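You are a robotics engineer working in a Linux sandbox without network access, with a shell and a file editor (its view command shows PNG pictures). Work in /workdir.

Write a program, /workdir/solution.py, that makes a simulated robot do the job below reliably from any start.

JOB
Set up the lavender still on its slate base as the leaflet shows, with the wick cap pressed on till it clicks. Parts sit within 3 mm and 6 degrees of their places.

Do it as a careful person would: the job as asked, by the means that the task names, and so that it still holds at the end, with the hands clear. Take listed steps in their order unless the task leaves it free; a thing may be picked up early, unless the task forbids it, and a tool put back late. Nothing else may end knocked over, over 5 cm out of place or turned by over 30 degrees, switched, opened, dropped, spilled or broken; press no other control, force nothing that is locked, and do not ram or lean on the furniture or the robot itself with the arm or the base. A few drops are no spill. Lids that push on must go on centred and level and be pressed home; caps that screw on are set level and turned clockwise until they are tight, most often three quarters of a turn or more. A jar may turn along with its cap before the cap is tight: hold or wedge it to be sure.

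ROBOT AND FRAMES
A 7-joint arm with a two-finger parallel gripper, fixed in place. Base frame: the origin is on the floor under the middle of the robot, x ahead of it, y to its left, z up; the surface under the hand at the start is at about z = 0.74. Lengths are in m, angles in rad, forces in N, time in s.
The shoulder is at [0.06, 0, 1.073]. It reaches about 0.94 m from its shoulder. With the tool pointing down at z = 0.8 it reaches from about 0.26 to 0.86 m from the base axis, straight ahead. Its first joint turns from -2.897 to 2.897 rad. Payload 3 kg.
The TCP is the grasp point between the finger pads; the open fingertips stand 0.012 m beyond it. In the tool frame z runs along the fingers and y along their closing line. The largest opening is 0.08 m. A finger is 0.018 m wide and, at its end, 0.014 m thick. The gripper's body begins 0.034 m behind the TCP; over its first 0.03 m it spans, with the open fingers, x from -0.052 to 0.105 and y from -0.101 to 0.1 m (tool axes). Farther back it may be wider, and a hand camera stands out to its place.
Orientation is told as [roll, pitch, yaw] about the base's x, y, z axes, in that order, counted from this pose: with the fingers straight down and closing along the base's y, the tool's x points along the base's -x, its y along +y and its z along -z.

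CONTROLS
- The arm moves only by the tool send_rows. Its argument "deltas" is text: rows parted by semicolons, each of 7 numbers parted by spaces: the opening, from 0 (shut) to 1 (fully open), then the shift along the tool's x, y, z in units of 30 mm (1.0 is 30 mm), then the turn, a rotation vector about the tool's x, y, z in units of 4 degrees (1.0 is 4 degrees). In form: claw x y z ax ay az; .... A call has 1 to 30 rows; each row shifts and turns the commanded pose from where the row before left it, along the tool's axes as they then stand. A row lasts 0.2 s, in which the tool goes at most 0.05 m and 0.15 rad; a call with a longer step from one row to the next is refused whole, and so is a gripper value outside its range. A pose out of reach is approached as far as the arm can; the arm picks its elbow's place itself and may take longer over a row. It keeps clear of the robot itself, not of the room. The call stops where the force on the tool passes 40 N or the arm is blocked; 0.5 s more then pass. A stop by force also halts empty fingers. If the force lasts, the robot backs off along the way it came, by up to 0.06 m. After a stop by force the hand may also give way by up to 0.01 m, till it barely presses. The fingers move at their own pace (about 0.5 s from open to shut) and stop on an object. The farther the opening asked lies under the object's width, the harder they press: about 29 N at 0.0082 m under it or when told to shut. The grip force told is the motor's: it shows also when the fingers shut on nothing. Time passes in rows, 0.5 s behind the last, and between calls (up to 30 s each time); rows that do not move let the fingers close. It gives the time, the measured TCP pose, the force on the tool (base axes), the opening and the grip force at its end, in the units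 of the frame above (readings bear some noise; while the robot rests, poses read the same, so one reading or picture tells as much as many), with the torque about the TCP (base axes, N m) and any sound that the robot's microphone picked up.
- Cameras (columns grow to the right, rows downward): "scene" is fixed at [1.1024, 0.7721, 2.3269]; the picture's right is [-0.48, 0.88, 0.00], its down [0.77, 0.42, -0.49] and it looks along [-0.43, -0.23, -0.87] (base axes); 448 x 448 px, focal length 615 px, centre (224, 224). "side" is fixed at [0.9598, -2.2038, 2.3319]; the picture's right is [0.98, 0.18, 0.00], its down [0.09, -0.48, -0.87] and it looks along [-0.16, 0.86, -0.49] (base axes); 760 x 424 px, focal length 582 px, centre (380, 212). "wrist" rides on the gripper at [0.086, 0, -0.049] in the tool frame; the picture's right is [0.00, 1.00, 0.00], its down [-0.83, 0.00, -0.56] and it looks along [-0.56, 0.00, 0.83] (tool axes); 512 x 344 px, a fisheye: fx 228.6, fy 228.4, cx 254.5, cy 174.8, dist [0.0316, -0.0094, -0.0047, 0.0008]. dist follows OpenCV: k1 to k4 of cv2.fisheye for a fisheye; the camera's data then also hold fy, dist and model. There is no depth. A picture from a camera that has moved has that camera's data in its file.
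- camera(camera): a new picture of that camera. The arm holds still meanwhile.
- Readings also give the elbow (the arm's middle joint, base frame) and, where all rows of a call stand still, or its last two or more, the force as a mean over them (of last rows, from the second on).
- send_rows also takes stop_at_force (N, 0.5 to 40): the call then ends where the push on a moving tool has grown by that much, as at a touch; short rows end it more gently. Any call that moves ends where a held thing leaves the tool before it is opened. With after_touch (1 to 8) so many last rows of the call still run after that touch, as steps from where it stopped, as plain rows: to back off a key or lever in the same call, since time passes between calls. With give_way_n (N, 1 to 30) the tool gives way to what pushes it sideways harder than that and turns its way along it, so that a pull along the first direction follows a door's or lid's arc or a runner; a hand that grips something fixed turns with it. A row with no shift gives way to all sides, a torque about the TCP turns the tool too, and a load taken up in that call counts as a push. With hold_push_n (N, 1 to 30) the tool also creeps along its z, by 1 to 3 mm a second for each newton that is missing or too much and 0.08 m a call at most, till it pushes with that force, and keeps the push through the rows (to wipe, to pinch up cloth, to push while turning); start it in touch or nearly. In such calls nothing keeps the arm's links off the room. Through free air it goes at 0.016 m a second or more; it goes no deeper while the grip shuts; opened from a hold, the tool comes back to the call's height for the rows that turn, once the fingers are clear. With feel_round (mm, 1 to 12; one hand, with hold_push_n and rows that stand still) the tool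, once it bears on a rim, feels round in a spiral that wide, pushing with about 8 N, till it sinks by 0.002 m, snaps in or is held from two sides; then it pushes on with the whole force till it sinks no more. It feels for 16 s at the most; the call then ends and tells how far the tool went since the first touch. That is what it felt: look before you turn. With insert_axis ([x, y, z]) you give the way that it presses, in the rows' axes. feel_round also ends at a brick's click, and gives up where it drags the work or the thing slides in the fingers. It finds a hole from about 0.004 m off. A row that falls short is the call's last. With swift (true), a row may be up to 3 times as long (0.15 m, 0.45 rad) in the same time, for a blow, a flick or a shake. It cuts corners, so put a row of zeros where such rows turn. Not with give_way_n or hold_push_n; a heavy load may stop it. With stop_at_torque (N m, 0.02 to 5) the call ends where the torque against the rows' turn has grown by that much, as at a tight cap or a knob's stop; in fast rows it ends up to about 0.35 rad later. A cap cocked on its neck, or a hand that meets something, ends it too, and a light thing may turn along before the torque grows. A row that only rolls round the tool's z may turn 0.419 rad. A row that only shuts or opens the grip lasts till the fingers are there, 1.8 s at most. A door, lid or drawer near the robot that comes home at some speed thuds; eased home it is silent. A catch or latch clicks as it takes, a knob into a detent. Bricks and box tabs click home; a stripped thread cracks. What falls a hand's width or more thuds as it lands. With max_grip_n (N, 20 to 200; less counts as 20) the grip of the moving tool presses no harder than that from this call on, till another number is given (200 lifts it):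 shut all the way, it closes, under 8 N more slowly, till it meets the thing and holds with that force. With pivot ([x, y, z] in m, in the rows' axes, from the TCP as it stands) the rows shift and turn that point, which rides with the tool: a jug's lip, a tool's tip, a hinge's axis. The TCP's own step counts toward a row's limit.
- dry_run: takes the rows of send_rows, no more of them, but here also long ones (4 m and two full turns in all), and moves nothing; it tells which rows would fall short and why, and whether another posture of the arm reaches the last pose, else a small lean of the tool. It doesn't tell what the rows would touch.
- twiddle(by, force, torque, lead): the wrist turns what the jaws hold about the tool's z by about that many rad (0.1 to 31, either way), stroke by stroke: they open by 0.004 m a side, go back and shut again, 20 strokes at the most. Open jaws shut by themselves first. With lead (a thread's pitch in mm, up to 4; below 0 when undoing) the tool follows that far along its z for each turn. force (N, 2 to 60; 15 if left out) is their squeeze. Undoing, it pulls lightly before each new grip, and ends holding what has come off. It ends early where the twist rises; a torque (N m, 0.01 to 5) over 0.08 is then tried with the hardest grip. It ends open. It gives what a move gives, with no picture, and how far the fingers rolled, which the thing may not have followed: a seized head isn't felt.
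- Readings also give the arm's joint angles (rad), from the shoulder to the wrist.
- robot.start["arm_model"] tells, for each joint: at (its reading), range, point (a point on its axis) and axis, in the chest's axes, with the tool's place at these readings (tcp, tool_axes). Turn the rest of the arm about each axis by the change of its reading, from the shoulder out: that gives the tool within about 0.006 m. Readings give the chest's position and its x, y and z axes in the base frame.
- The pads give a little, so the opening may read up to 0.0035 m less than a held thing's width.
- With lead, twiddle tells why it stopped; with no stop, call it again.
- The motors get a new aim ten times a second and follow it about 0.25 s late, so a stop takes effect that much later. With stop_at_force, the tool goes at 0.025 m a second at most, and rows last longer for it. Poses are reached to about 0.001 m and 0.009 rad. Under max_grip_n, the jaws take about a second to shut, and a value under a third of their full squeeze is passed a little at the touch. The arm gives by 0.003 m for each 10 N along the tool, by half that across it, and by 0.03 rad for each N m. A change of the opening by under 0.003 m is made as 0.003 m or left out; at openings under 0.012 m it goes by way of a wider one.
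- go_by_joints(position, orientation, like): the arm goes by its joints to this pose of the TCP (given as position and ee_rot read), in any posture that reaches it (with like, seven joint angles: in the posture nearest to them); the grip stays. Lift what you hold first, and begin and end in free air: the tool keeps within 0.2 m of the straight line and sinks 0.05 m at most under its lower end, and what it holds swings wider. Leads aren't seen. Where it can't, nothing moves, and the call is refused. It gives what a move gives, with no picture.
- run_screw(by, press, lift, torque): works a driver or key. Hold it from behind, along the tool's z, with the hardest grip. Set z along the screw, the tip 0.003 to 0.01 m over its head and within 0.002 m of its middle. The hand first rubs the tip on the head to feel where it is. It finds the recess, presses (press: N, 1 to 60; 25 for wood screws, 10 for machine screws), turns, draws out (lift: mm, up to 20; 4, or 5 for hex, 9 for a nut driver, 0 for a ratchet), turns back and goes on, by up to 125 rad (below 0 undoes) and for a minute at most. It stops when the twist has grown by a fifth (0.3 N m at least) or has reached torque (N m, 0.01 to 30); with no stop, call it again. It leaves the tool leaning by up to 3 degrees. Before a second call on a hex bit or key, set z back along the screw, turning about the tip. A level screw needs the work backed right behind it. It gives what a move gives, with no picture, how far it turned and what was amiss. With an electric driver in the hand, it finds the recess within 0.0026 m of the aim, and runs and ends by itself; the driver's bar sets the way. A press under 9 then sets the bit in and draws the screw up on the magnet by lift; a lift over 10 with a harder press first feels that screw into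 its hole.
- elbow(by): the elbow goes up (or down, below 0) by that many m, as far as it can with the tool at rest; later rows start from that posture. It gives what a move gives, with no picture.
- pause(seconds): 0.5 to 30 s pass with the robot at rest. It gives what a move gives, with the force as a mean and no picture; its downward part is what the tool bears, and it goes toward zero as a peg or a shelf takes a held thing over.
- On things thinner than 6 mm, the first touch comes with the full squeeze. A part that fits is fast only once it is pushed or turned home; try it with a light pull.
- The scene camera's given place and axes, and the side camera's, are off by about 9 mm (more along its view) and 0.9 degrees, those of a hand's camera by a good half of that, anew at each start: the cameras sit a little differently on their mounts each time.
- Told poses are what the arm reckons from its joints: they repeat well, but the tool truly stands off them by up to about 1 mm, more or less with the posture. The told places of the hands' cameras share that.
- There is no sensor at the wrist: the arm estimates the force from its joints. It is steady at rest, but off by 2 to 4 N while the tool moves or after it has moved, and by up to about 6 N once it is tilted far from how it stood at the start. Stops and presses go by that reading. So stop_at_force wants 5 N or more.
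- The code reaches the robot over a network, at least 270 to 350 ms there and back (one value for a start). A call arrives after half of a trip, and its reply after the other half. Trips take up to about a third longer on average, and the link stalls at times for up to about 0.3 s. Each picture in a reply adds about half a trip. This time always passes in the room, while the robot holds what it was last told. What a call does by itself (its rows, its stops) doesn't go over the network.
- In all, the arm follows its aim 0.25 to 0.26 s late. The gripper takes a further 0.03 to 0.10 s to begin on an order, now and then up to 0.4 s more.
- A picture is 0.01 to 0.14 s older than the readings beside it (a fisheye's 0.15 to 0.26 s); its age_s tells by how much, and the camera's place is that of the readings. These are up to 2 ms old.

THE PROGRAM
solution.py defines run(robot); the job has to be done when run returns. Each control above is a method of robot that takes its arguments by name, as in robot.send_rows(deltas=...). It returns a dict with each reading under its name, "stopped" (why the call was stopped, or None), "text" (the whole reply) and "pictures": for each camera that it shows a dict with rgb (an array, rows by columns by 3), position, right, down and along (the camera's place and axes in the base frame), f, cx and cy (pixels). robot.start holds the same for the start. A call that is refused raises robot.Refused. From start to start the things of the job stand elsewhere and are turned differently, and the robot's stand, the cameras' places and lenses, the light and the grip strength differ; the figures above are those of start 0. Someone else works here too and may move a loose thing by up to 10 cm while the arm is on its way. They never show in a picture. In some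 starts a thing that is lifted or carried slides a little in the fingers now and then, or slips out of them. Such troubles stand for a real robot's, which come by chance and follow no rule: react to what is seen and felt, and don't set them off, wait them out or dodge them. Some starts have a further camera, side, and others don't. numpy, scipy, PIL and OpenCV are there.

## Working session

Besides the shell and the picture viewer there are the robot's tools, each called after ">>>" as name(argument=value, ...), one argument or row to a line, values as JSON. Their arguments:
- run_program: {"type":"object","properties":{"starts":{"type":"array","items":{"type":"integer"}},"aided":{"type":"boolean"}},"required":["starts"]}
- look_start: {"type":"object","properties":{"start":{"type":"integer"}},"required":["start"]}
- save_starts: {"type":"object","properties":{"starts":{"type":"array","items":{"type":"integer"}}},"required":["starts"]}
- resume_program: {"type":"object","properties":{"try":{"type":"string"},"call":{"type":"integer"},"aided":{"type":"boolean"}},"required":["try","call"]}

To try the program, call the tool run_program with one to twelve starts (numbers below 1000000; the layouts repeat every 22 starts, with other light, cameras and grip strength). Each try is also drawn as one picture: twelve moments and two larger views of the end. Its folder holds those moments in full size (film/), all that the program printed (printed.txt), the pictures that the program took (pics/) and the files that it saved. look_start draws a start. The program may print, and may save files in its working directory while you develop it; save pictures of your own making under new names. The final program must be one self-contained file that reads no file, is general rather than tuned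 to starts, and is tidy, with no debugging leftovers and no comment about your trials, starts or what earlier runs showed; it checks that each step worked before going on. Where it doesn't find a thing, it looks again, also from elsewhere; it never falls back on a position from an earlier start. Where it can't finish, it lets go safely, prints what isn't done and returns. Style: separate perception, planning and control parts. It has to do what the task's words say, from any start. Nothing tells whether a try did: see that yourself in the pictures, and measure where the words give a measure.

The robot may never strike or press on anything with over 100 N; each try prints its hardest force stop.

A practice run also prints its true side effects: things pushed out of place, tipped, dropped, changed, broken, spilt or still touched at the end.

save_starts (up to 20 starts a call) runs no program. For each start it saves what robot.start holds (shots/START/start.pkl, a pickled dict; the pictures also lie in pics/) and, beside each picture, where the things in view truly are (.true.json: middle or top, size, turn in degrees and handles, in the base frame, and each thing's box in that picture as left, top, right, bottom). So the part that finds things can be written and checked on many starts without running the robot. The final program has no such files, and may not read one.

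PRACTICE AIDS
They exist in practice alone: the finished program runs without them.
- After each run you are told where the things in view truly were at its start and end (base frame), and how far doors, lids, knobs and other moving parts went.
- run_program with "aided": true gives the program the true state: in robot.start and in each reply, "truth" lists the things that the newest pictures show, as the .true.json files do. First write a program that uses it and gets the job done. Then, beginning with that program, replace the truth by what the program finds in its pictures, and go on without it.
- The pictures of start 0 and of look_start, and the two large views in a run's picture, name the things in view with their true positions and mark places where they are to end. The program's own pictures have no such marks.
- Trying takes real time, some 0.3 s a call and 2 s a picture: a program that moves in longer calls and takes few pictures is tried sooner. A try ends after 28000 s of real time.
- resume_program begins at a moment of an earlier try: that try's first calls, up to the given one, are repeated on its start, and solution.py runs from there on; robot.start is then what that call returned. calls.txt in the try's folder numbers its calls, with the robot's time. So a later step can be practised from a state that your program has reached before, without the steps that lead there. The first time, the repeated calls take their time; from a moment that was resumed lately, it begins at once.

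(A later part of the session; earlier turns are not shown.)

```bash
cd /workdir/dev/src; cat a_base.py b1_shapes.py b2_parts.py
```

```text
"""Sets up the lavender still on its slate base, step by step as the leaflet shows.

The parts of this file: geometry, models of the things, perception (hand camera only),
planning, control, and the job itself. Poses are 4 x 4 matrices; lengths are in m
unless a table says mm.
"""
import copy
import functools
import itertools
from collections import Counter
from dataclasses import dataclass, replace

import cv2
import numpy as np
from scipy import ndimage
from scipy.optimize import least_squares
from scipy.spatial import ConvexHull, Delaunay, cKDTree
from scipy.spatial.transform import Rotation

MM = 0.001
UP = np.array([0.0, 0.0, 1.0])
TABLE_LEVEL = 0.74


class Trouble(Exception):
    """Something didn't go as planned. `spot` is where to look, if not under the hand."""

    def __init__(self, what, spot=None):
        super().__init__(what)
        self.spot = spot


class Blocked(Trouble):
    """The hand or the arm met something on its way."""


# ======================================================================================
# Geometry
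# ======================================================================================

def pose(position=(0, 0, 0), rotvec=(0, 0, 0)):
    result = np.eye(4)
    result[:3, :3] = Rotation.from_rotvec(rotvec).as_matrix()
    result[:3, 3] = position
    return result


def upright(position, yaw=0.0):
    return pose(position, (0, 0, yaw))


def spin(angle):
    return pose(rotvec=(0, 0, angle))


def tip(angle):
    return pose(rotvec=(0, angle, 0))


def inverse(frame):
    result = np.eye(4)
    result[:3, :3] = frame[:3, :3].T
    result[:3, 3] = -frame[:3, 3] @ frame[:3, :3]
    return result


def apply(frame, points):
    return np.asarray(points) @ frame[:3, :3].T + frame[:3, 3]


def shifted(frame, shift):
    result = frame.copy()
    result[:3, 3] += shift
    return result


def raised(frame, height):
    return shifted(frame, height * UP)


def turned(frame, rotvec, centre):
    """The frame after a turn (base axes) about this point."""
    return pose(centre, rotvec) @ shifted(frame, -np.asarray(centre))


def rotvec_of(frame):
    return Rotation.from_matrix(frame[:3, :3]).as_rotvec()


def yaw_of(frame):
    return np.arctan2(frame[1, 0] - frame[0, 1], frame[0, 0] + frame[1, 1])


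def tilt_of(frame):
    return np.arccos(np.clip(frame[2, 2], -1, 1))


def gap(first, second):
    return np.linalg.norm(first[:3, 3] - second[:3, 3])


def level_gap(first, second):
    return np.linalg.norm(first[:2, 3] - second[:2, 3])


def angle_between(first, second):
    return np.linalg.norm(rotvec_of(inverse(first) @ second))


def wrapped(angle, period=2 * np.pi):
    return (angle + period / 2) % period - period / 2


def unit(vectors):
    return vectors / np.maximum(np.linalg.norm(vectors, axis=-1, keepdims=True), 1e-12)


def heading(angle):
    return np.stack([np.cos(angle), np.sin(angle), np.zeros_like(angle)], -1)


def grid(*axes):
    return np.stack(np.meshgrid(*axes, indexing="ij"), -1)


# ======================================================================================
# Models of the things (tables in mm, from the middle of each thing's foot)
# ======================================================================================

SPACING = 2.5 * MM


def steps_between(first, last, spacing=SPACING):
    first, last = np.asarray(first, float), np.asarray(last, float)
    return np.linspace(first, last, int(np.linalg.norm(last - first) / spacing) + 2)


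class Lathe:
    """A solid of revolution about an upright axis, from its (radius, height) corners."""

    CELL = 0.25 * MM

    def __init__(self, colour, corners, at=(0, 0)):
        self.colour = colour
        self.origin = np.array([*at, 0]) * MM
        self.corners = corners = np.array(corners, float) * MM
        count = max(24, int(2 * np.pi * corners[:, 0].max() / SPACING))
        outward = heading(np.linspace(0, 2 * np.pi, count + 1))
        sides = unit(np.roll(corners, -1, 0) - corners)
        faces = sides[:, ::-1] * [1, -1]
        sharp = np.sum(sides * np.roll(sides, 1, 0), 1) < np.cos(0.6)
        blended = unit(faces + np.roll(faces, 1, 0))

        def swept(section):
            return section[:, None, :1] * outward + section[:, None, 1:] * UP

        self.patches, self.creases = [], []
        for this, following in enumerate(np.roll(range(len(corners)), -1)):
            if corners[this, 0] + corners[following, 0] == 0:
                continue
            section = steps_between(corners[this], corners[following])
            ends = [faces[this] if sharp[k] else blended[k] for k in (this, following)]
            normals = unit(np.linspace(*ends, len(section)))
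            self.patches.append((self.origin + swept(section), swept(normals)))
            if sharp[this] and corners[this, 0] > 0:
                circle = self.origin + swept(section[:1])[0, 1:]
                self.creases.append((circle, np.cross(UP, outward[1:])))
        self.low = corners.min(0) - 2 * MM
        filled = np.zeros(((corners.max(0) + 2 * MM - self.low) / self.CELL).astype(int), np.uint8)
        polygon = np.where(corners[:, :1] == 0, corners - [2 * MM, 0], corners)
        cv2.fillPoly(filled, [np.rint((polygon - self.low)[:, ::-1] / self.CELL).astype(int)], 1)
        self.core = ndimage.distance_transform_edt(filled) * self.CELL > 0.7 * MM

    def holds(self, points):
        local = points - self.origin
        section = np.stack([np.hypot(local[:, 0], local[:, 1]), local[:, 2]], 1)
        index = np.rint((section - self.low) / self.CELL).astype(int)
        return self.core[tuple(np.clip(index, 0, np.array(self.core.shape) - 1).T)]


class Tube:
    """A round bar along a path."""

    def __init__(self, colour, path, radius):
        self.colour, self.radius = colour, radius * MM
        path = np.array(path, float) * MM
        reach = np.r_[0, np.cumsum(np.linalg.norm(np.diff(path, axis=0), axis=1))]

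        def resampled(spacing):
            marks = steps_between(0, reach[-1], spacing)
            return np.stack([np.interp(marks, reach, axis) for axis in path.T], 1)

        spine = resampled(SPACING)
        along = unit(np.gradient(spine, axis=0))
        least_used = np.eye(3)[np.abs(along).max(0).argmin()]
        first = unit(np.cross(along, least_used))
        angles = np.linspace(0, 2 * np.pi, 21)[:, None]
        normals = (first[:, None] * np.cos(angles)
                   + np.cross(along, first)[:, None] * np.sin(angles))
        points = spine[:, None] + self.radius * normals
        self.patches = [(points, normals)]
        self.creases = [(points[k, 1:], np.cross(along[k], normals[k, 1:])) for k in (0, -1)]
        self.spine = cKDTree(resampled(MM))

    def holds(self, points):
        distance, index = self.spine.query(points, distance_upper_bound=self.radius - 0.45 * MM)
        return np.isfinite(distance) & (index > 0) & (index < self.spine.n - 1)


class Block:
    """A box between two corners, leaning back about the x axis by `lean`."""

    def __init__(self, colour, low, high, lean=0.0, spacing=2 * SPACING):
        self.colour = colour
        self.low, self.high = np.array(low) * MM, np.array(high) * MM
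        self.axes = Rotation.from_euler("x", lean).as_matrix()
        points = grid(*(steps_between(*ends, spacing) for ends in zip(self.low, self.high)))
        points = points @ self.axes
        self.patches, self.creases = [], []
        for axis, direction in enumerate(self.axes):
            for end, sign in ((0, -1), (-1, 1)):
                face = np.take(points, end, axis)
                self.patches.append((face, np.broadcast_to(sign * direction, face.shape)))
            for first, second in itertools.product((0, -1), repeat=2):
                line = np.moveaxis(points, axis, 0)[:, first, second]
                self.creases.append((line, np.broadcast_to(direction, line.shape)))

    def holds(self, points):
        local = points @ self.axes.T
        return np.all((local > self.low + 0.45 * MM) & (local < self.high - 0.45 * MM), 1)


class Shape:
    """A rigid thing made of solids. It looks the same again after a turn by `period`
    about its upright axis (0: after any turn) and, if `reversible`, upside down."""

    def __init__(self, *solids, period=0.0, reversible=False):
        self.solids, self.period, self.reversible = solids, period, reversible
        points, normals, colours, links = [], [], [], []
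        for solid in solids:
            for patch, facing in solid.patches:
                index = len(colours) + np.arange(patch[..., 0].size).reshape(patch.shape[:2])
                links += [np.stack([index[1:].ravel(), index[:-1].ravel()], 1),
                          np.stack([index[:, 1:].ravel(), index[:, :-1].ravel()], 1)]
                points.append(patch.reshape(-1, 3))
                normals.append(facing.reshape(-1, 3))
                colours += [solid.colour] * index.size
        self.points, self.normals = np.concatenate(points), np.concatenate(normals)
        self.colours, self.links = np.array(colours), np.concatenate(links)
        creases = [crease for solid in solids for crease in solid.creases]
        self.crease_points, self.crease_lines = map(np.concatenate, zip(*creases))
        self.low, self.high = self.points.min(0), self.points.max(0)
        self.middle = (self.low + self.high) / 2 * UP
        self.radius = np.linalg.norm(self.points[:, :2], axis=1).max()
        self.extent = np.linalg.norm(self.points - self.middle, axis=1).max()
        self.sparse = thinned(self.points, max(self.radius / 16, 4 * MM))
        self.cloud = self.points[thinned(self.points, SPACING)]
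        self.tree = cKDTree(self.cloud)
        self.hull = self.points[ConvexHull(self.points).vertices]

    def turns(self, step=np.radians(12)):
        return np.array([spin(angle) for angle in np.arange(0, 6.28, self.period or step)])

    def symmetries(self):
        """The motions after which the thing is the same again."""
        flipped = turned(np.eye(4), (0, np.pi, 0), self.middle) @ self.turns()
        return np.concatenate([self.turns(), flipped][:1 + self.reversible])

    def resting(self, attitude):
        """The thing's frame when it is turned so and touches z = 0, its middle over the origin."""
        x, y, _ = apply(attitude, self.middle)
        return shifted(attitude, (-x, -y, -apply(attitude, self.hull)[:, 2].min()))

    @functools.cache
    def stable_tilts(self, roll=0.0):
        """The tilts at which the thing comes to rest, each with how far from it the thing
        still falls back."""
        tilts = np.radians(np.arange(181))
        hull = apply(spin(roll), self.hull - self.cloud.mean(0))
        heights = np.array([-apply(tip(tilt), hull)[:, 2].min() for tilt in tilts])
        peaks = tilts[heights == ndimage.maximum_filter1d(heights, 7, mode="mirror")]
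        dips = tilts[heights == ndimage.minimum_filter1d(heights, 15, mode="mirror")]
        dips = dips[dips < 2] if self.reversible else dips
        return [(tilt, np.abs(peaks - tilt).min()) for tilt in dips]

    @functools.cache
    def fallen_rests(self):
        """The thing's frames when it lies on z = 0 otherwise than on its foot."""
        rolls = (np.pi / 2, -np.pi / 2) if self.period else (0.0,)
        return [self.resting(tip(tilt) @ spin(roll)) for roll in rolls
                for tilt, _ in self.stable_tilts(roll) if tilt > 1]

    def blocks(self, starts, directions):
        """Which of these rays run through the thing."""
        with np.errstate(divide="ignore", invalid="ignore"):
            planes = (np.array([self.low, self.high])[:, None] - starts) / directions
        enter = np.maximum(planes.min(0).max(1), 0.5 * MM)
        length = np.maximum(np.nan_to_num(planes.max(0).min(1) - enter), 0)
        counts = np.ceil(length / (1.5 * MM)).astype(int)
        ray = np.repeat(np.arange(len(starts)), counts)
        step = np.arange(len(ray)) - np.repeat(np.cumsum(counts) - counts, counts)
        samples = starts[ray] + (enter[ray] + step * 1.5 * MM)[:, None] * directions[ray]
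        blocked = np.zeros(len(starts), bool)
        for solid in self.solids:
            blocked[ray[solid.holds(samples)]] = True
        return blocked

    def edges(self, eye):
        """Points of the creases and contours as seen from `eye`, hidden ones too, each
        with the direction across its edge."""
        facing = np.sum(self.normals * (eye - self.points), 1)
        first, second = self.links[facing[self.links[:, 0]] * facing[self.links[:, 1]] < 0].T
        share = (facing[first] / (facing[first] - facing[second]))[:, None]
        points = self.points[first] * (1 - share) + self.points[second] * share
        across = self.normals[first] * (1 - share) + self.normals[second] * share
        crease_across = np.cross(self.crease_lines, eye - self.crease_points)
        return (np.concatenate([points, self.crease_points]),
                unit(np.concatenate([across, crease_across])))


def thinned(points, cell):
    """Indices that keep one point in each cell of this size."""
    return np.unique(np.floor(points / cell).astype(int), axis=0, return_index=True)[1]


class Body:
    """A shape at a pose."""

    def __init__(self, shape, frame):
        self.shape, self.frame = shape, frame
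        self.middle = apply(frame, shape.middle)
        self.stands = tilt_of(frame) < 0.01

    def moved(self, change):
        """The body after a shift and a turn (base axes) about its middle."""
        return Body(self.shape, shifted(turned(self.frame, change[3:], self.middle), change[:3]))

    def blocks(self, starts, directions):
        back = inverse(self.frame)
        return self.shape.blocks(apply(back, starts), directions @ back[:3, :3].T)

    def cloud(self):
        return apply(self.frame, self.shape.cloud)

    def footprint(self):
        """The corners of the body's outline as seen from above, at the level of its foot."""
        corners = apply(self.frame, self.shape.hull)
        corners[:, 2] = corners[:, 2].min()
        return corners[ConvexHull(corners[:, :2]).vertices]

    def covers(self, points):
        """Which points lie within the footprint."""
        sides = np.roll(self.footprint, -1, 0) - self.footprint
        return (np.cross(sides, points[:, None] - self.footprint)[..., 2] >= 0).all(1)

    def probes(self):
        """Points on the lower part of the skin, most on what shows from above, and points
        just off it; each with the skin's colour."""
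        shape, up = self.shape, self.frame[2, :3]
        points, normals = shape.points[shape.sparse], shape.normals[shape.sparse]
        exposed = ~shape.blocks(points + MM * normals, np.broadcast_to(up + 1e-6, points.shape))
        exposed &= apply(self.frame, points)[:, 2] < 0.12
        weights = np.cumsum((0.25 + (normals @ up).clip(-0.25)) * exposed)
        chosen = np.searchsorted(weights, np.linspace(0, weights[-1], 82)[1:-1])
        colours = shape.colours[shape.sparse][chosen]
        aside = points[chosen] + 10 * MM * normals[chosen]
        free = shape.tree.query(aside)[0] > 8 * MM
        return ((apply(self.frame, points[chosen]), colours),
                (apply(self.frame, aside[free]), colours[free]))


def disc(radius, low, high):
    return [(0, low), (radius, low), (radius, high), (0, high)]


def hoop(inner, outer, low, high):
    return [(inner, low), (outer, low), (outer, high), (inner, high)]


def cup(inner, outer, low, floor, high):
    return [(0, low), (outer, low), (outer, high), (inner, high), (inner, floor), (0, floor)]

def bends(corners, radius):
    """A path through these corners with each one rounded off to this radius."""
    corners = np.array(corners, float)
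    path = [corners[0]]
    for before, corner, after in zip(corners, corners[1:], corners[2:]):
        back, onward = unit(before - corner), unit(after - corner)
        half = np.arccos(back @ onward) / 2
        centre = corner + unit(back + onward) * radius / np.sin(half)
        ends = [corner + side * radius / np.tan(half) - centre for side in (back, onward)]
        path += list(centre + radius * unit(np.linspace(*ends, 12)))
    return path + [corners[-1]]


def helix(radius, low, high, turns):
    angles = np.linspace(-2 * np.pi * turns, 0, 200)
    return radius * heading(angles) + np.linspace(low, high, 200)[:, None] * UP


LUGS = 48 * heading(np.radians([90, 210, 330]))
FLAME, DROP = np.array([[-72.5, 0, 0], [72.5, 0, 0]])
HOLES = np.concatenate([FLAME + LUGS, DROP + LUGS])

SLATE = Shape(Block("grey", (-150, -70, 0), (150, 70, 18)),
              *(Lathe("grey", hoop(4.5, 7.7, 17, 18.3), at=hole[:2]) for hole in HOLES),
              Lathe("brass", hoop(21.5, 25.5, 17, 22), at=FLAME[:2]),
              Lathe("grey", hoop(21.5, 25.5, 17, 22), at=DROP[:2]), period=2 * np.pi)
BURNER = Shape(Lathe("brass", [(0, 0), (20, 0), (20, 19.5), (18, 22), (8.8, 22), (8, 29), (0, 29)]))
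BEAKER = Shape(Lathe("grey", cup(17, 20, 0, 3, 42)))
CAP = Shape(Lathe("grey", [(0, 0), (13, 0), (13, 16.2), (3, 18), (3, 25.3), (0, 25.3)]))
LEG = Shape(Lathe("black", disc(7, 11, 61)),
            Lathe("grey", [(0, 0), (2.8, 0), (4, 2), (4, 70), (2.8, 72), (0, 72)]), reversible=True)
RING = Shape(Lathe("black", hoop(44.6, 50.5, 0, 14)),
             *(Lathe("black", disc(10, 0, 14), at=lug[:2]) for lug in LUGS),
             period=2 * np.pi / 3, reversible=True)
BOILER = Shape(Lathe("copper", [(0, 0), (43, 0), (43, 8), (51, 8), (53.5, 22), (54, 34),
                                (49.6, 44.7), (41.5, 54.5), (28, 59), (28, 74), (24.3, 74),
                                (24.3, 55), (0, 55)]))
BUCKET = Shape(Lathe("copper", [(0, 0), (43, 0), (43, 8), (51, 8), (51, 70), (47.7, 70),
                                (47.7, 12), (0, 12)]))
COLUMN = Shape(Lathe("copper", [(0, 0), (22.7, 0), (22.7, 9.5), (28, 9.5), (28, 52), (24.3, 52),
                                (24.3, 14), (0, 14)]))
CARTRIDGE = Shape(Lathe("grey", disc(22, 0, 20.4)),
                  Lathe("purple", [(0, 20), (20.7, 20), (19, 24.4), (0, 24.4)]))
HEAD = Shape(Lathe("copper", [(0, 0), (22.7, 0), (22.7, 9.5), (28, 9.5), (30, 20), (29.3, 28.7),
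                              (24, 37.3), (16, 43), (9.4, 46), (0, 46)]),
             Lathe("brass", cup(5.8, 9.4, 45, 46, 60)))
COIL = Shape(Tube("copper", helix(41.2, 3.8, 49.8, 4), 3.4),
             Tube("copper", [(41.2, 0, 49.8), (0, 0, 56)], 3.4),
             Lathe("copper", disc(9.4, 54, 72)), Lathe("brass", cup(5.8, 9.4, 71.5, 72, 86)),
             period=2 * np.pi)
PIPE_PATH = bends([(-72.5, 0, 70), (-72.5, 0, 110), (72.5, 0, 55), (72.5, 0, 0)], 14)
PIPE = Shape(Tube("copper", PIPE_PATH, 5), Tube("wood", [(-24.6, 0, 91.8), (14.5, 0, 77)], 9),
             period=2 * np.pi)
RACK = Shape(Block("wood", (-62, -42, 0), (62, 42, 20)), period=np.pi)
STAND = Shape(Block("wood", (-92, -25, -12), (92, 25, 0)),
              Block("wood", (-83, -10.5, -1), (-62, 10.5, 70)),
              Lathe("wood", disc(11, 69, 84), at=FLAME[:2]),
              Lathe("wood", disc(11, -1, 14), at=DROP[:2]), period=2 * np.pi)
PIPE_IN_STAND = Shape(*PIPE.solids, *STAND.solids, period=2 * np.pi)
LEAFLET = Shape(Block("grey", (-210, 0, 6), (210, 4, 305), lean=0.5, spacing=10 * MM),
                period=2 * np.pi)
# How high over the table the things stand that are laid out in a holder.
FOOT_HEIGHTS = {LEG: 9 * MM, PIPE_IN_STAND: 12 * MM}

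# The hand, in the tool's frame; a finger's y counts from its pad.
FINGER = Shape(Block("black", (-10, 0, -10), (10, 15, 12), spacing=SPACING),
               Block("grey", (-11, 0, -22), (11, 22, -9)),
               Block("grey", (-12, 0, -36), (12, 29, -21)))
PALM = Shape(Block("grey", (-32, -103, -105), (32, 103, -34), spacing=7 * MM),
             Block("grey", (-54, -18, -90), (-20, 18, -34), spacing=7 * MM),
             Block("grey", (70, -18, -75), (107, 18, -34), spacing=7 * MM),
             Block("grey", (20, -18, -120), (95, 18, -70), spacing=7 * MM))

CAMERA_MOUNT = pose((0.086, 0, -0.0494), Rotation.from_matrix(
    [[0, -0.8265, -0.563], [1, 0, 0], [0, -0.563, 0.8265]]).as_rotvec())
PALM_ROWS = 24
FINGER_ROW = 240
LENS_CIRCLE = 255


def fingers(tool, opening):
    return [Body(FINGER, tool @ spin(turn) @ pose((0, opening / 2, 0))) for turn in (0, np.pi)]
```

```bash
cd /workdir/dev/src; cat c1_see.py c2_cal.py c3_find.py
```

```text
# ======================================================================================
# Perception
# ======================================================================================

class View:
    """A picture of the hand camera, with the tool's pose and the opening at that time."""

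    def __init__(self, picture, tool, opening, mount):
        self.tool, self.opening = tool, opening
        self.camera = tool @ mount
        self.focal = np.array([picture["f"], picture.get("fy", picture["f"])])
        self.centre = np.array([picture["cx"], picture["cy"]])
        self.distortion = np.r_[picture["dist"][::-1], 1]
        self.rgb = cv2.GaussianBlur(np.asarray(picture["rgb"], np.float32), (0, 0), 0.6)
        self.size = np.array(self.rgb.shape[1::-1])
        dx, dy = (cv2.Sobel(self.rgb, -1, *order, scale=1 / 8) for order in ((1, 0), (0, 1)))
        tensor = np.stack([dx * dx - dy * dy, 2 * dx * dy], -1).sum(2)
        power = (dx * dx + dy * dy).sum(2)
        self.grain = max(np.sqrt(np.percentile(power[40:240, 100:400], 20)), 1.0)
        self.ridges = tensor / (power[..., None] + (4 * self.grain) ** 2)

    @property
    def eye(self):
        return self.camera[:3, 3]

    def project(self, points, camera=None):
        local = apply(inverse(self.camera if camera is None else camera), points)
        off_axis = np.maximum(np.hypot(local[..., 0], local[..., 1]), 1e-9)
        angle = np.minimum(np.arctan2(off_axis, local[..., 2]), 1.6)
        scale = angle * np.polyval(self.distortion, angle ** 2) / off_axis
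        return self.centre + self.focal * local[..., :2] * scale[..., None]

    def shows(self, pixels):
        """Which pixels lie in the picture, inside the lens's circle and off the palm."""
        inside = np.all((pixels > 3) & (pixels < self.size - [4, PALM_ROWS]), -1)
        return inside & (np.linalg.norm(pixels - self.centre, axis=-1) < LENS_CIRCLE)

    def sees(self, points, bodies):
        """Which points neither these bodies nor the fingers hide."""
        seen = self.shows(self.project(points))
        for body in [*bodies, *fingers(self.tool, self.opening)]:
            seen[seen] = ~body.blocks(points[seen], unit(self.eye - points[seen]))
        return seen


def sample(image, pixels, smooth=cv2.INTER_LINEAR):
    """The image's values at an array of (column, row) places."""
    places = pixels.reshape(-1, 2).astype(np.float32)
    count = len(places)
    places = np.resize(places, (count // 4096 + 1, min(4096, count + 1), 2))
    values = cv2.remap(image, places, None, smooth, borderMode=cv2.BORDER_REPLICATE)
    channels = image.shape[2:]
    return values.reshape(-1, *channels)[:count].reshape(*pixels.shape[:-1], *channels)


class Outline:
    """The edges of a body that a view should show, in the body's own frame."""

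    def __init__(self, view, body, others=(), cell=1.5):
        self.view = view
        eye = apply(inverse(body.frame), view.eye)
        points, across = body.shape.edges(eye)
        placed = apply(body.frame, points)
        seen = np.flatnonzero(view.sees(placed, [body, *others]))
        seen = seen[thinned(view.project(placed[seen]), cell)]
        self.points, self.across = points[seen], across[seen]
        self.pixels = view.project(placed[seen])
        self.normals = unit(view.project(apply(body.frame, self.points + 1e-4 * self.across))
                            - self.pixels)
        rays = unit(self.points - eye)
        covered = [body.shape.blocks(self.points + side * 1.3 * MM * self.across - 0.2 * rays, rays)
                   for side in (1, -1)]
        self.outer = covered[0] != covered[1]
        self.weights = np.where(self.outer, 1.0, 0.5)

    def agreement(self, pixels):
        """How well the picture's edges run along the outline, were it at these pixels."""
        x, y = self.normals.T
        ridges = sample(self.view.ridges, pixels)
        return (ridges[..., 0] * (x * x - y * y) + ridges[..., 1] * 2 * x * y) @ self.weights

    def measure(self, frame, reach):
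        """For each point: how far (px) the picture's nearest edge lies from it, and how
        clear that edge is (0 to 1)."""
        pixels = self.view.project(apply(frame, self.points))
        offsets = np.arange(-reach - 0.75, reach + 1, 0.5)
        colours = sample(self.view.rgb, pixels[:, None] + offsets[:, None] * self.normals[:, None],
                         cv2.INTER_CUBIC)
        slope = np.linalg.norm(np.diff(colours, axis=1), axis=2) / 0.5
        before, middle, after = slope[:, :-2], slope[:, 1:-1], slope[:, 2:]
        places = offsets[1:-2] + 0.25
        peaks = middle * ((middle >= before) & (middle > after))
        best = np.argmax(np.sqrt(peaks) * np.exp(-(places / reach) ** 2), 1)
        before, peak, after = (array[np.arange(len(best)), best] for array in (before, peaks, after))
        fine = 0.25 * (after - before) / np.maximum(2 * peak - before - after, 1e-6)
        clarity = peak ** 2 / (peak ** 2 + (4 * self.view.grain) ** 2)
        return places[best] + np.clip(fine, -0.25, 0.25), clarity


def pixel_rates(outline, body):
    """How the outline's pixels move with each of the six changes of `Body.moved`."""
    here = outline.view.project(apply(body.frame, outline.points))
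    return np.stack([outline.view.project(apply(body.moved(change).frame, outline.points)) - here
                     for change in 1e-4 * np.eye(6)], -1) / 1e-4


def shifts_within(reach, step, rise=0.0):
    marks = np.arange(-reach, reach + step / 2, step)
    heights = np.linspace(-rise, rise, 1 + 2 * int(np.ceil(rise / step / 2)))
    shifts = grid(marks, marks, heights).reshape(-1, 3)
    return shifts[np.linalg.norm(shifts[:, :2], axis=1) < reach + step / 2]


def search(body, views, shifts, others=()):
    """The one of these shifts at which the pictures' edges agree best with the body."""
    score, weight = np.zeros(len(shifts)), 1e-6
    for view in views:
        outline = Outline(view, body, others, cell=3)
        if len(outline.points):
            points = apply(body.frame, outline.points)
            score += outline.agreement(view.project(points + shifts[:, None]))
            weight += outline.weights.sum()
    best = score.argmax()
    return Body(body.shape, shifted(body.frame, shifts[best])), score[best] / weight


def refine(body, views, leeway, others=(), reaches=(3, 2, 1.5, 1.5)):
    """Moves the body, within the leeway of the six changes, onto the pictures' edges.
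    Gives it back with the share of its outer edges that the pictures show."""
    start, change, leeway = body, np.zeros(6), np.asarray(leeway, float)
    for round_, reach in enumerate(reaches):
        if round_ % 2 == 0:
            outlines = [Outline(view, body, others) for view in views]
            outlines = [outline for outline in outlines if len(outline.points)]
            if not outlines:
                return start, 0.0
        rates = np.concatenate([np.einsum("pi,pik->pk", o.normals, pixel_rates(o, body))
                                for o in outlines]) * leeway
        misses, clarity = map(np.concatenate, zip(*(o.measure(body.frame, reach) for o in outlines)))
        trust = clarity * np.concatenate([o.weights for o in outlines])
        step = np.zeros(6)
        for _ in range(6):
            weights = trust / (1 + ((misses - rates @ step) / (0.3 * reach)) ** 2) ** 2 / 4
            step = np.linalg.solve((rates.T * weights) @ rates + np.eye(6),
                                   (rates.T * weights) @ misses - change)
        change += step
        body = start.moved(change * leeway)
    outer = np.concatenate([o.outer for o in outlines])
    shown = clarity * (np.abs(misses - rates @ step) < 0.9)
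    return body, shown[outer].sum() / max(outer.sum(), 20)


def calibrate(views, slate):
    """Fits the camera's mount to the slate's holes as these views show them. Gives the
    mount, the slate, and how far (px) the views still disagree."""
    holes = (HOLES + [0, 0, 18.3]) * MM
    sightings = []
    for view in views:
        guess, _ = search(slate, [view], shifts_within(12 * MM, MM, rise=6 * MM))
        fitted, shown = refine(guess, [view], [5 * MM] * 3 + [0.02] * 3, reaches=(4, 3, 2, 1.5, 1.5))
        points = apply(fitted.frame, holes)
        seen = view.sees(points, []) & (shown > 0.4)
        sightings.append((view, holes[seen], view.project(points[seen])))

    def misses(unknown):
        mount = CAMERA_MOUNT @ pose(unknown[:3], unknown[3:6])
        frame = upright(unknown[6:9], unknown[9])
        return np.concatenate([(view.project(apply(frame, points), view.tool @ mount) - pixels).ravel()
                               for view, points, pixels in sightings] + [unknown[:6] * 20])

    start = np.r_[np.zeros(6), slate.frame[:3, 3], yaw_of(slate.frame)]
    fit = least_squares(misses, start, x_scale=MM, loss="soft_l1", f_scale=0.5)
    spread = fit.fun.std() if len(fit.fun) > 40 else np.inf
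    return (CAMERA_MOUNT @ pose(fit.x[:3], fit.x[3:6]),
            Body(SLATE, upright(fit.x[6:9], fit.x[9])), spread)


# Brightness, red over green and green over blue (logarithms, counted from the table top's)
# of each colour: their usual values and their spreads.
COLOURS = {
    "copper": ((-1.2, 0.78, 0.42), (0.8, 0.28, 0.28)),
    "brass": ((-1.1, 0.28, 0.82), (0.6, 0.14, 0.28)),
    "purple": ((-0.8, 0.22, -0.92), (0.5, 0.14, 0.22)),
    "black": ((-2.3, 0.07, -0.03), (0.6, 0.16, 0.22)),
    "grey": ((-0.4, -0.11, -0.22), (0.7, 0.07, 0.09)),
    "wood": ((-0.8, 0.18, 0.21), (0.45, 0.07, 0.09)),
    "table": ((-0.1, 0.00, 0.00), (0.45, 0.035, 0.04)),
}


# Qualities of a fit: enough to take a thing as found, to keep believing in it, to look closer.
SURE, PLAUSIBLE, WORTH_A_LOOK = 0.4, 0.3, 0.18


def tint(rgb):
    """The cubic term undoes the camera's flattening of highlights."""
    levels = np.log(np.maximum(rgb, 0) + 8) + 0.55 * (rgb / 255) ** 3
    red, green, blue = np.moveaxis(levels, -1, 0)
    return np.stack([green, red - green, green - blue], -1)


def table_tint(views):
    """The tint of the table top, as the commonest one in the middle of the pictures."""
    tints = np.concatenate([tint(view.rgb[60:230:4, 150:360:4]).reshape(-1, 3) for view in views])
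    tints = tints[tints[:, 0] > np.percentile(tints[:, 0], 40)]
    middle = np.median(tints, 0)
    for width in (0.2, 0.1, 0.06, 0.06):
        middle = np.median(tints[np.linalg.norm((tints - middle)[:, 1:], axis=1) < width], 0)
    return middle


def colour_odds(view, table):
    """For each colour, an image of how likely (0 to 255) each pixel is to show it."""
    tints = tint(view.rgb) - table
    odds = {name: np.exp(-0.5 * (((tints - usual) / spread) ** 2).sum(-1)) / np.prod(spread)
            for name, (usual, spread) in COLOURS.items()}
    total = sum(odds.values()) + 0.1
    return {name: (255 * value / total).astype(np.uint8) for name, value in odds.items()}


def colour_share(body, views, others=()):
    """How far the body has its own colours in the pictures, and the table round it not."""
    shape, inside, outside = body.shape, [np.zeros(1)], [np.zeros(1)]
    points, colours = apply(body.frame, shape.points[shape.sparse]), shape.colours[shape.sparse]
    normals = shape.normals[shape.sparse] @ body.frame[:3, :3].T
    round_it = body.footprint + 8 * MM * unit((body.footprint - body.middle) * [1, 1, 0])
    for view in views:
        seen = np.sum(normals * unit(view.eye - points), 1) > 0.4
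        seen[seen] = view.sees(points[seen], [body, *others])
        for colour in set(colours[seen]):
            pixels = view.project(points[seen & (colours == colour)])
            inside.append(sample(view.odds[colour], pixels) / 255)
        pixels = view.project(round_it[view.sees(round_it, [body])])
        outside.append(sample(view.odds[shape.solids[0].colour], pixels) / 255)
    return np.concatenate(inside).mean() * (1 - np.concatenate(outside).mean())


class ColourVolume:
    """The space over a stretch of the table, with the colours that the views agree on."""

    CELL, LAYER, LAYERS = 4 * MM, 8 * MM, 16

    def __init__(self, views, middle, reach, level):
        self.level, self.matches = level, {}
        self.places = grid(*(np.arange(at - reach, at + reach, self.CELL) for at in middle[:2]))
        layers = [self.layer(views, level + self.LAYER * (index + 0.5))
                  for index in range(self.LAYERS)]
        self.colours = dict(zip(COLOURS, zip(*layers)))

    def layer(self, views, height):
        cells = np.insert(self.places, 2, height, axis=2)
        votes, voters = 0, 0.3
        for view in views:
            pixels = view.project(cells)
            seen = view.shows(pixels) & (pixels[..., 1] < FINGER_ROW)
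            votes += seen * np.array([sample(view.odds[name], pixels) for name in COLOURS], "f4")
            voters += seen
        return (votes / 255 / voters).astype(np.float32) ** 2

    def match(self, probes, yaw):
        """Over the stretch: how well a thing's colours fill it and end at its skin."""
        score = np.zeros(self.places.shape[:2], np.float32)
        for (points, colours), weight in zip(probes, (1.0, -0.8)):
            for point, colour in zip(apply(spin(yaw), points), colours):
                index = np.clip(int(point[2] / self.LAYER), 0, self.LAYERS - 1)
                shift = np.c_[np.eye(2), -np.rint(point[1::-1] / self.CELL)]
                score += weight / len(points) * cv2.warpAffine(
                    self.colours[colour][index], shift, score.shape[::-1], flags=cv2.INTER_NEAREST)
        return score

    def peaks(self, model, yaws):
        """The likeliest frames for a body that is given as it would rest at the origin."""
        probes, score, best_yaw = model.probes(), -1, 0
        for yaw in yaws:
            match = self.match(probes, yaw)
            score, best_yaw = np.maximum(score, match), np.where(match > score, yaw, best_yaw)
        near_table = ndimage.uniform_filter(self.colours["table"][0], 60) > 0.1
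        peaks = (score == ndimage.maximum_filter(score, 7)) & (score > 0.01) & near_table
        order = np.argsort(-score[peaks])[:200]
        return [upright((*place, self.level), yaw) @ model.frame
                for place, yaw in zip(self.places[peaks][order], best_yaw[peaks][order])]

    def candidates(self, model, count, taken, yaws=None):
        """The likeliest bodies of this model that keep clear of the taken ones."""
        key = model.shape, model.frame.tobytes()
        if key not in self.matches:
            period, radius = turning(model)
            every = np.arange(0, period + 1e-6, 8 * MM / radius)
            self.matches[key] = self.peaks(model, every if yaws is None else yaws)
        bodies = (Body(model.shape, frame) for frame in self.matches[key])
        return list(itertools.islice((body for body in bodies if has_room(body, taken)), count))


def turning(body):
    """After what turn about the vertical the body looks the same, and how far out it reaches."""
    if np.linalg.norm(body.frame[:2, 2]) < 0.01:
        return body.shape.period, body.shape.radius
    return np.pi * (2 - body.shape.reversible), body.shape.extent


def laid_out(shape):
    return Body(shape, upright(FOOT_HEIGHTS.get(shape, 0.0) * UP))


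def has_room(body, others):
    """Whether the body is within the arm's reach and has its bit of table to itself."""
    if not 0.2 < np.linalg.norm(body.middle[:2]) < 1.05:
        return False
    inner = 0.6 * body.footprint + 0.4 * body.middle
    return not any(other.covers(inner).any() for other in others)


def nearest_views(views, body, count):
    """The views that show the body largest."""
    showing = [view for view in views if view.sees(body.middle[None], [])[0]]
    return sorted(showing, key=lambda view: np.linalg.norm(view.eye - body.middle))[:count]


def settle(body, views, reach, others=(), turn=None):
    """Fits a body that rests within `reach` and `turn` of where it is thought to be. Gives
    it back with the fit's quality (0 to 1)."""
    period, radius = turning(body)
    turn = min(period / 2, 1.5 * reach / radius if turn is None else turn)
    turns = np.linspace(-turn, turn, 1 + 2 * int(turn * radius / (2.5 * MM)))
    shifts = shifts_within(reach, max(reach / 8, MM))
    body, _ = best_of(search(body.moved(angle * np.eye(6)[5]), views, shifts, others)
                      for angle in turns)
    body, shown = refine(body, views, [5 * MM, 5 * MM, 0, 0, 0, 0.1 * bool(period)], others)
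    return body, shown * np.sqrt(colour_share(body, views, others))


def weigh(body, views, others):
    """Fits a body that colours suggest, either way round; it counts less if only one view
    shows it."""
    ways = [body, body.moved(np.pi * np.eye(6)[5])][:1 + (turning(body)[0] > 4)]
    turn = np.pi if body.shape is RING else None
    views = nearest_views(views, body, 3)
    body, quality = best_of(settle(way, views, 8 * MM, others, turn) for way in ways)
    return body, quality * len(nearest_views(views, body, 2)) / 2


def best_of(fits):
    return max(fits, key=lambda fit: fit[1], default=(None, 0.0))


def marks_shown(slate, views):
    """How much brighter the white marks round the slate's holes are than the holes."""
    circle = heading(np.linspace(0, 2 * np.pi, 8, endpoint=False))
    marks = (HOLES[:, None] + 18 * UP + np.array([6, 13])[:, None, None, None] * circle) * MM
    marks = apply(slate.frame, marks)
    inner, outer = np.mean([sample(view.rgb, view.project(marks)).mean((1, 2, 3))
                            for view in views], 0)
    return inner - outer


def find_slate(volume, views):
    slate, quality = best_of(settle(body, nearest_views(views, body, 2), reach, turn=0.15)
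                             for body in volume.candidates(laid_out(SLATE), 3, [])
                             for reach in (16 * MM, 40 * MM, 56 * MM))
    if quality < 0.25:
        return None
    ways = [Body(SLATE, slate.frame @ spin(turn)) for turn in (0, np.pi)]
    return max(ways, key=lambda way: marks_shown(way, nearest_views(views, way, 3)))


def find_leaflet(volume, views, taken):
    """The leaflet leans at the back of the table, facing the robot."""
    facing = np.arange(-1.5, 0, 0.04)
    fits = [(body, 0) for body in volume.candidates(laid_out(LEAFLET), 6, taken, facing)]
    for _ in range(2):
        fits = [settle(body, nearest_views(views, body, 3), 40 * MM, taken, turn=0.12)
                for body, _ in fits]
    leaflet, quality = best_of(fits)
    return leaflet if quality > 0.3 else None


def find_parts(volume, views, wanted, taken):
    """Finds things of the wanted shapes that stand as they are laid out, the surest first,
    each on a spot of its own. Also gives the fits that were too poor to go by."""
    wanted, found, fits = list(wanted), [], {}
    while True:
        options = []
        for shape in set(wanted):
            for body in volume.candidates(laid_out(shape), 3 if shape.period else 12, taken + found):
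                key = shape, *body.middle
                if key not in fits:
                    fits[key] = weigh(body, views, taken + found)
                options.append(fits[key])
        options = [fit for fit in options if has_room(fit[0], taken + found)]
        body, quality = best_of(options)
        if quality < SURE:
            return found, options
        body.quality = quality  # DEV
        found.append(body)
        wanted.remove(body.shape)
```

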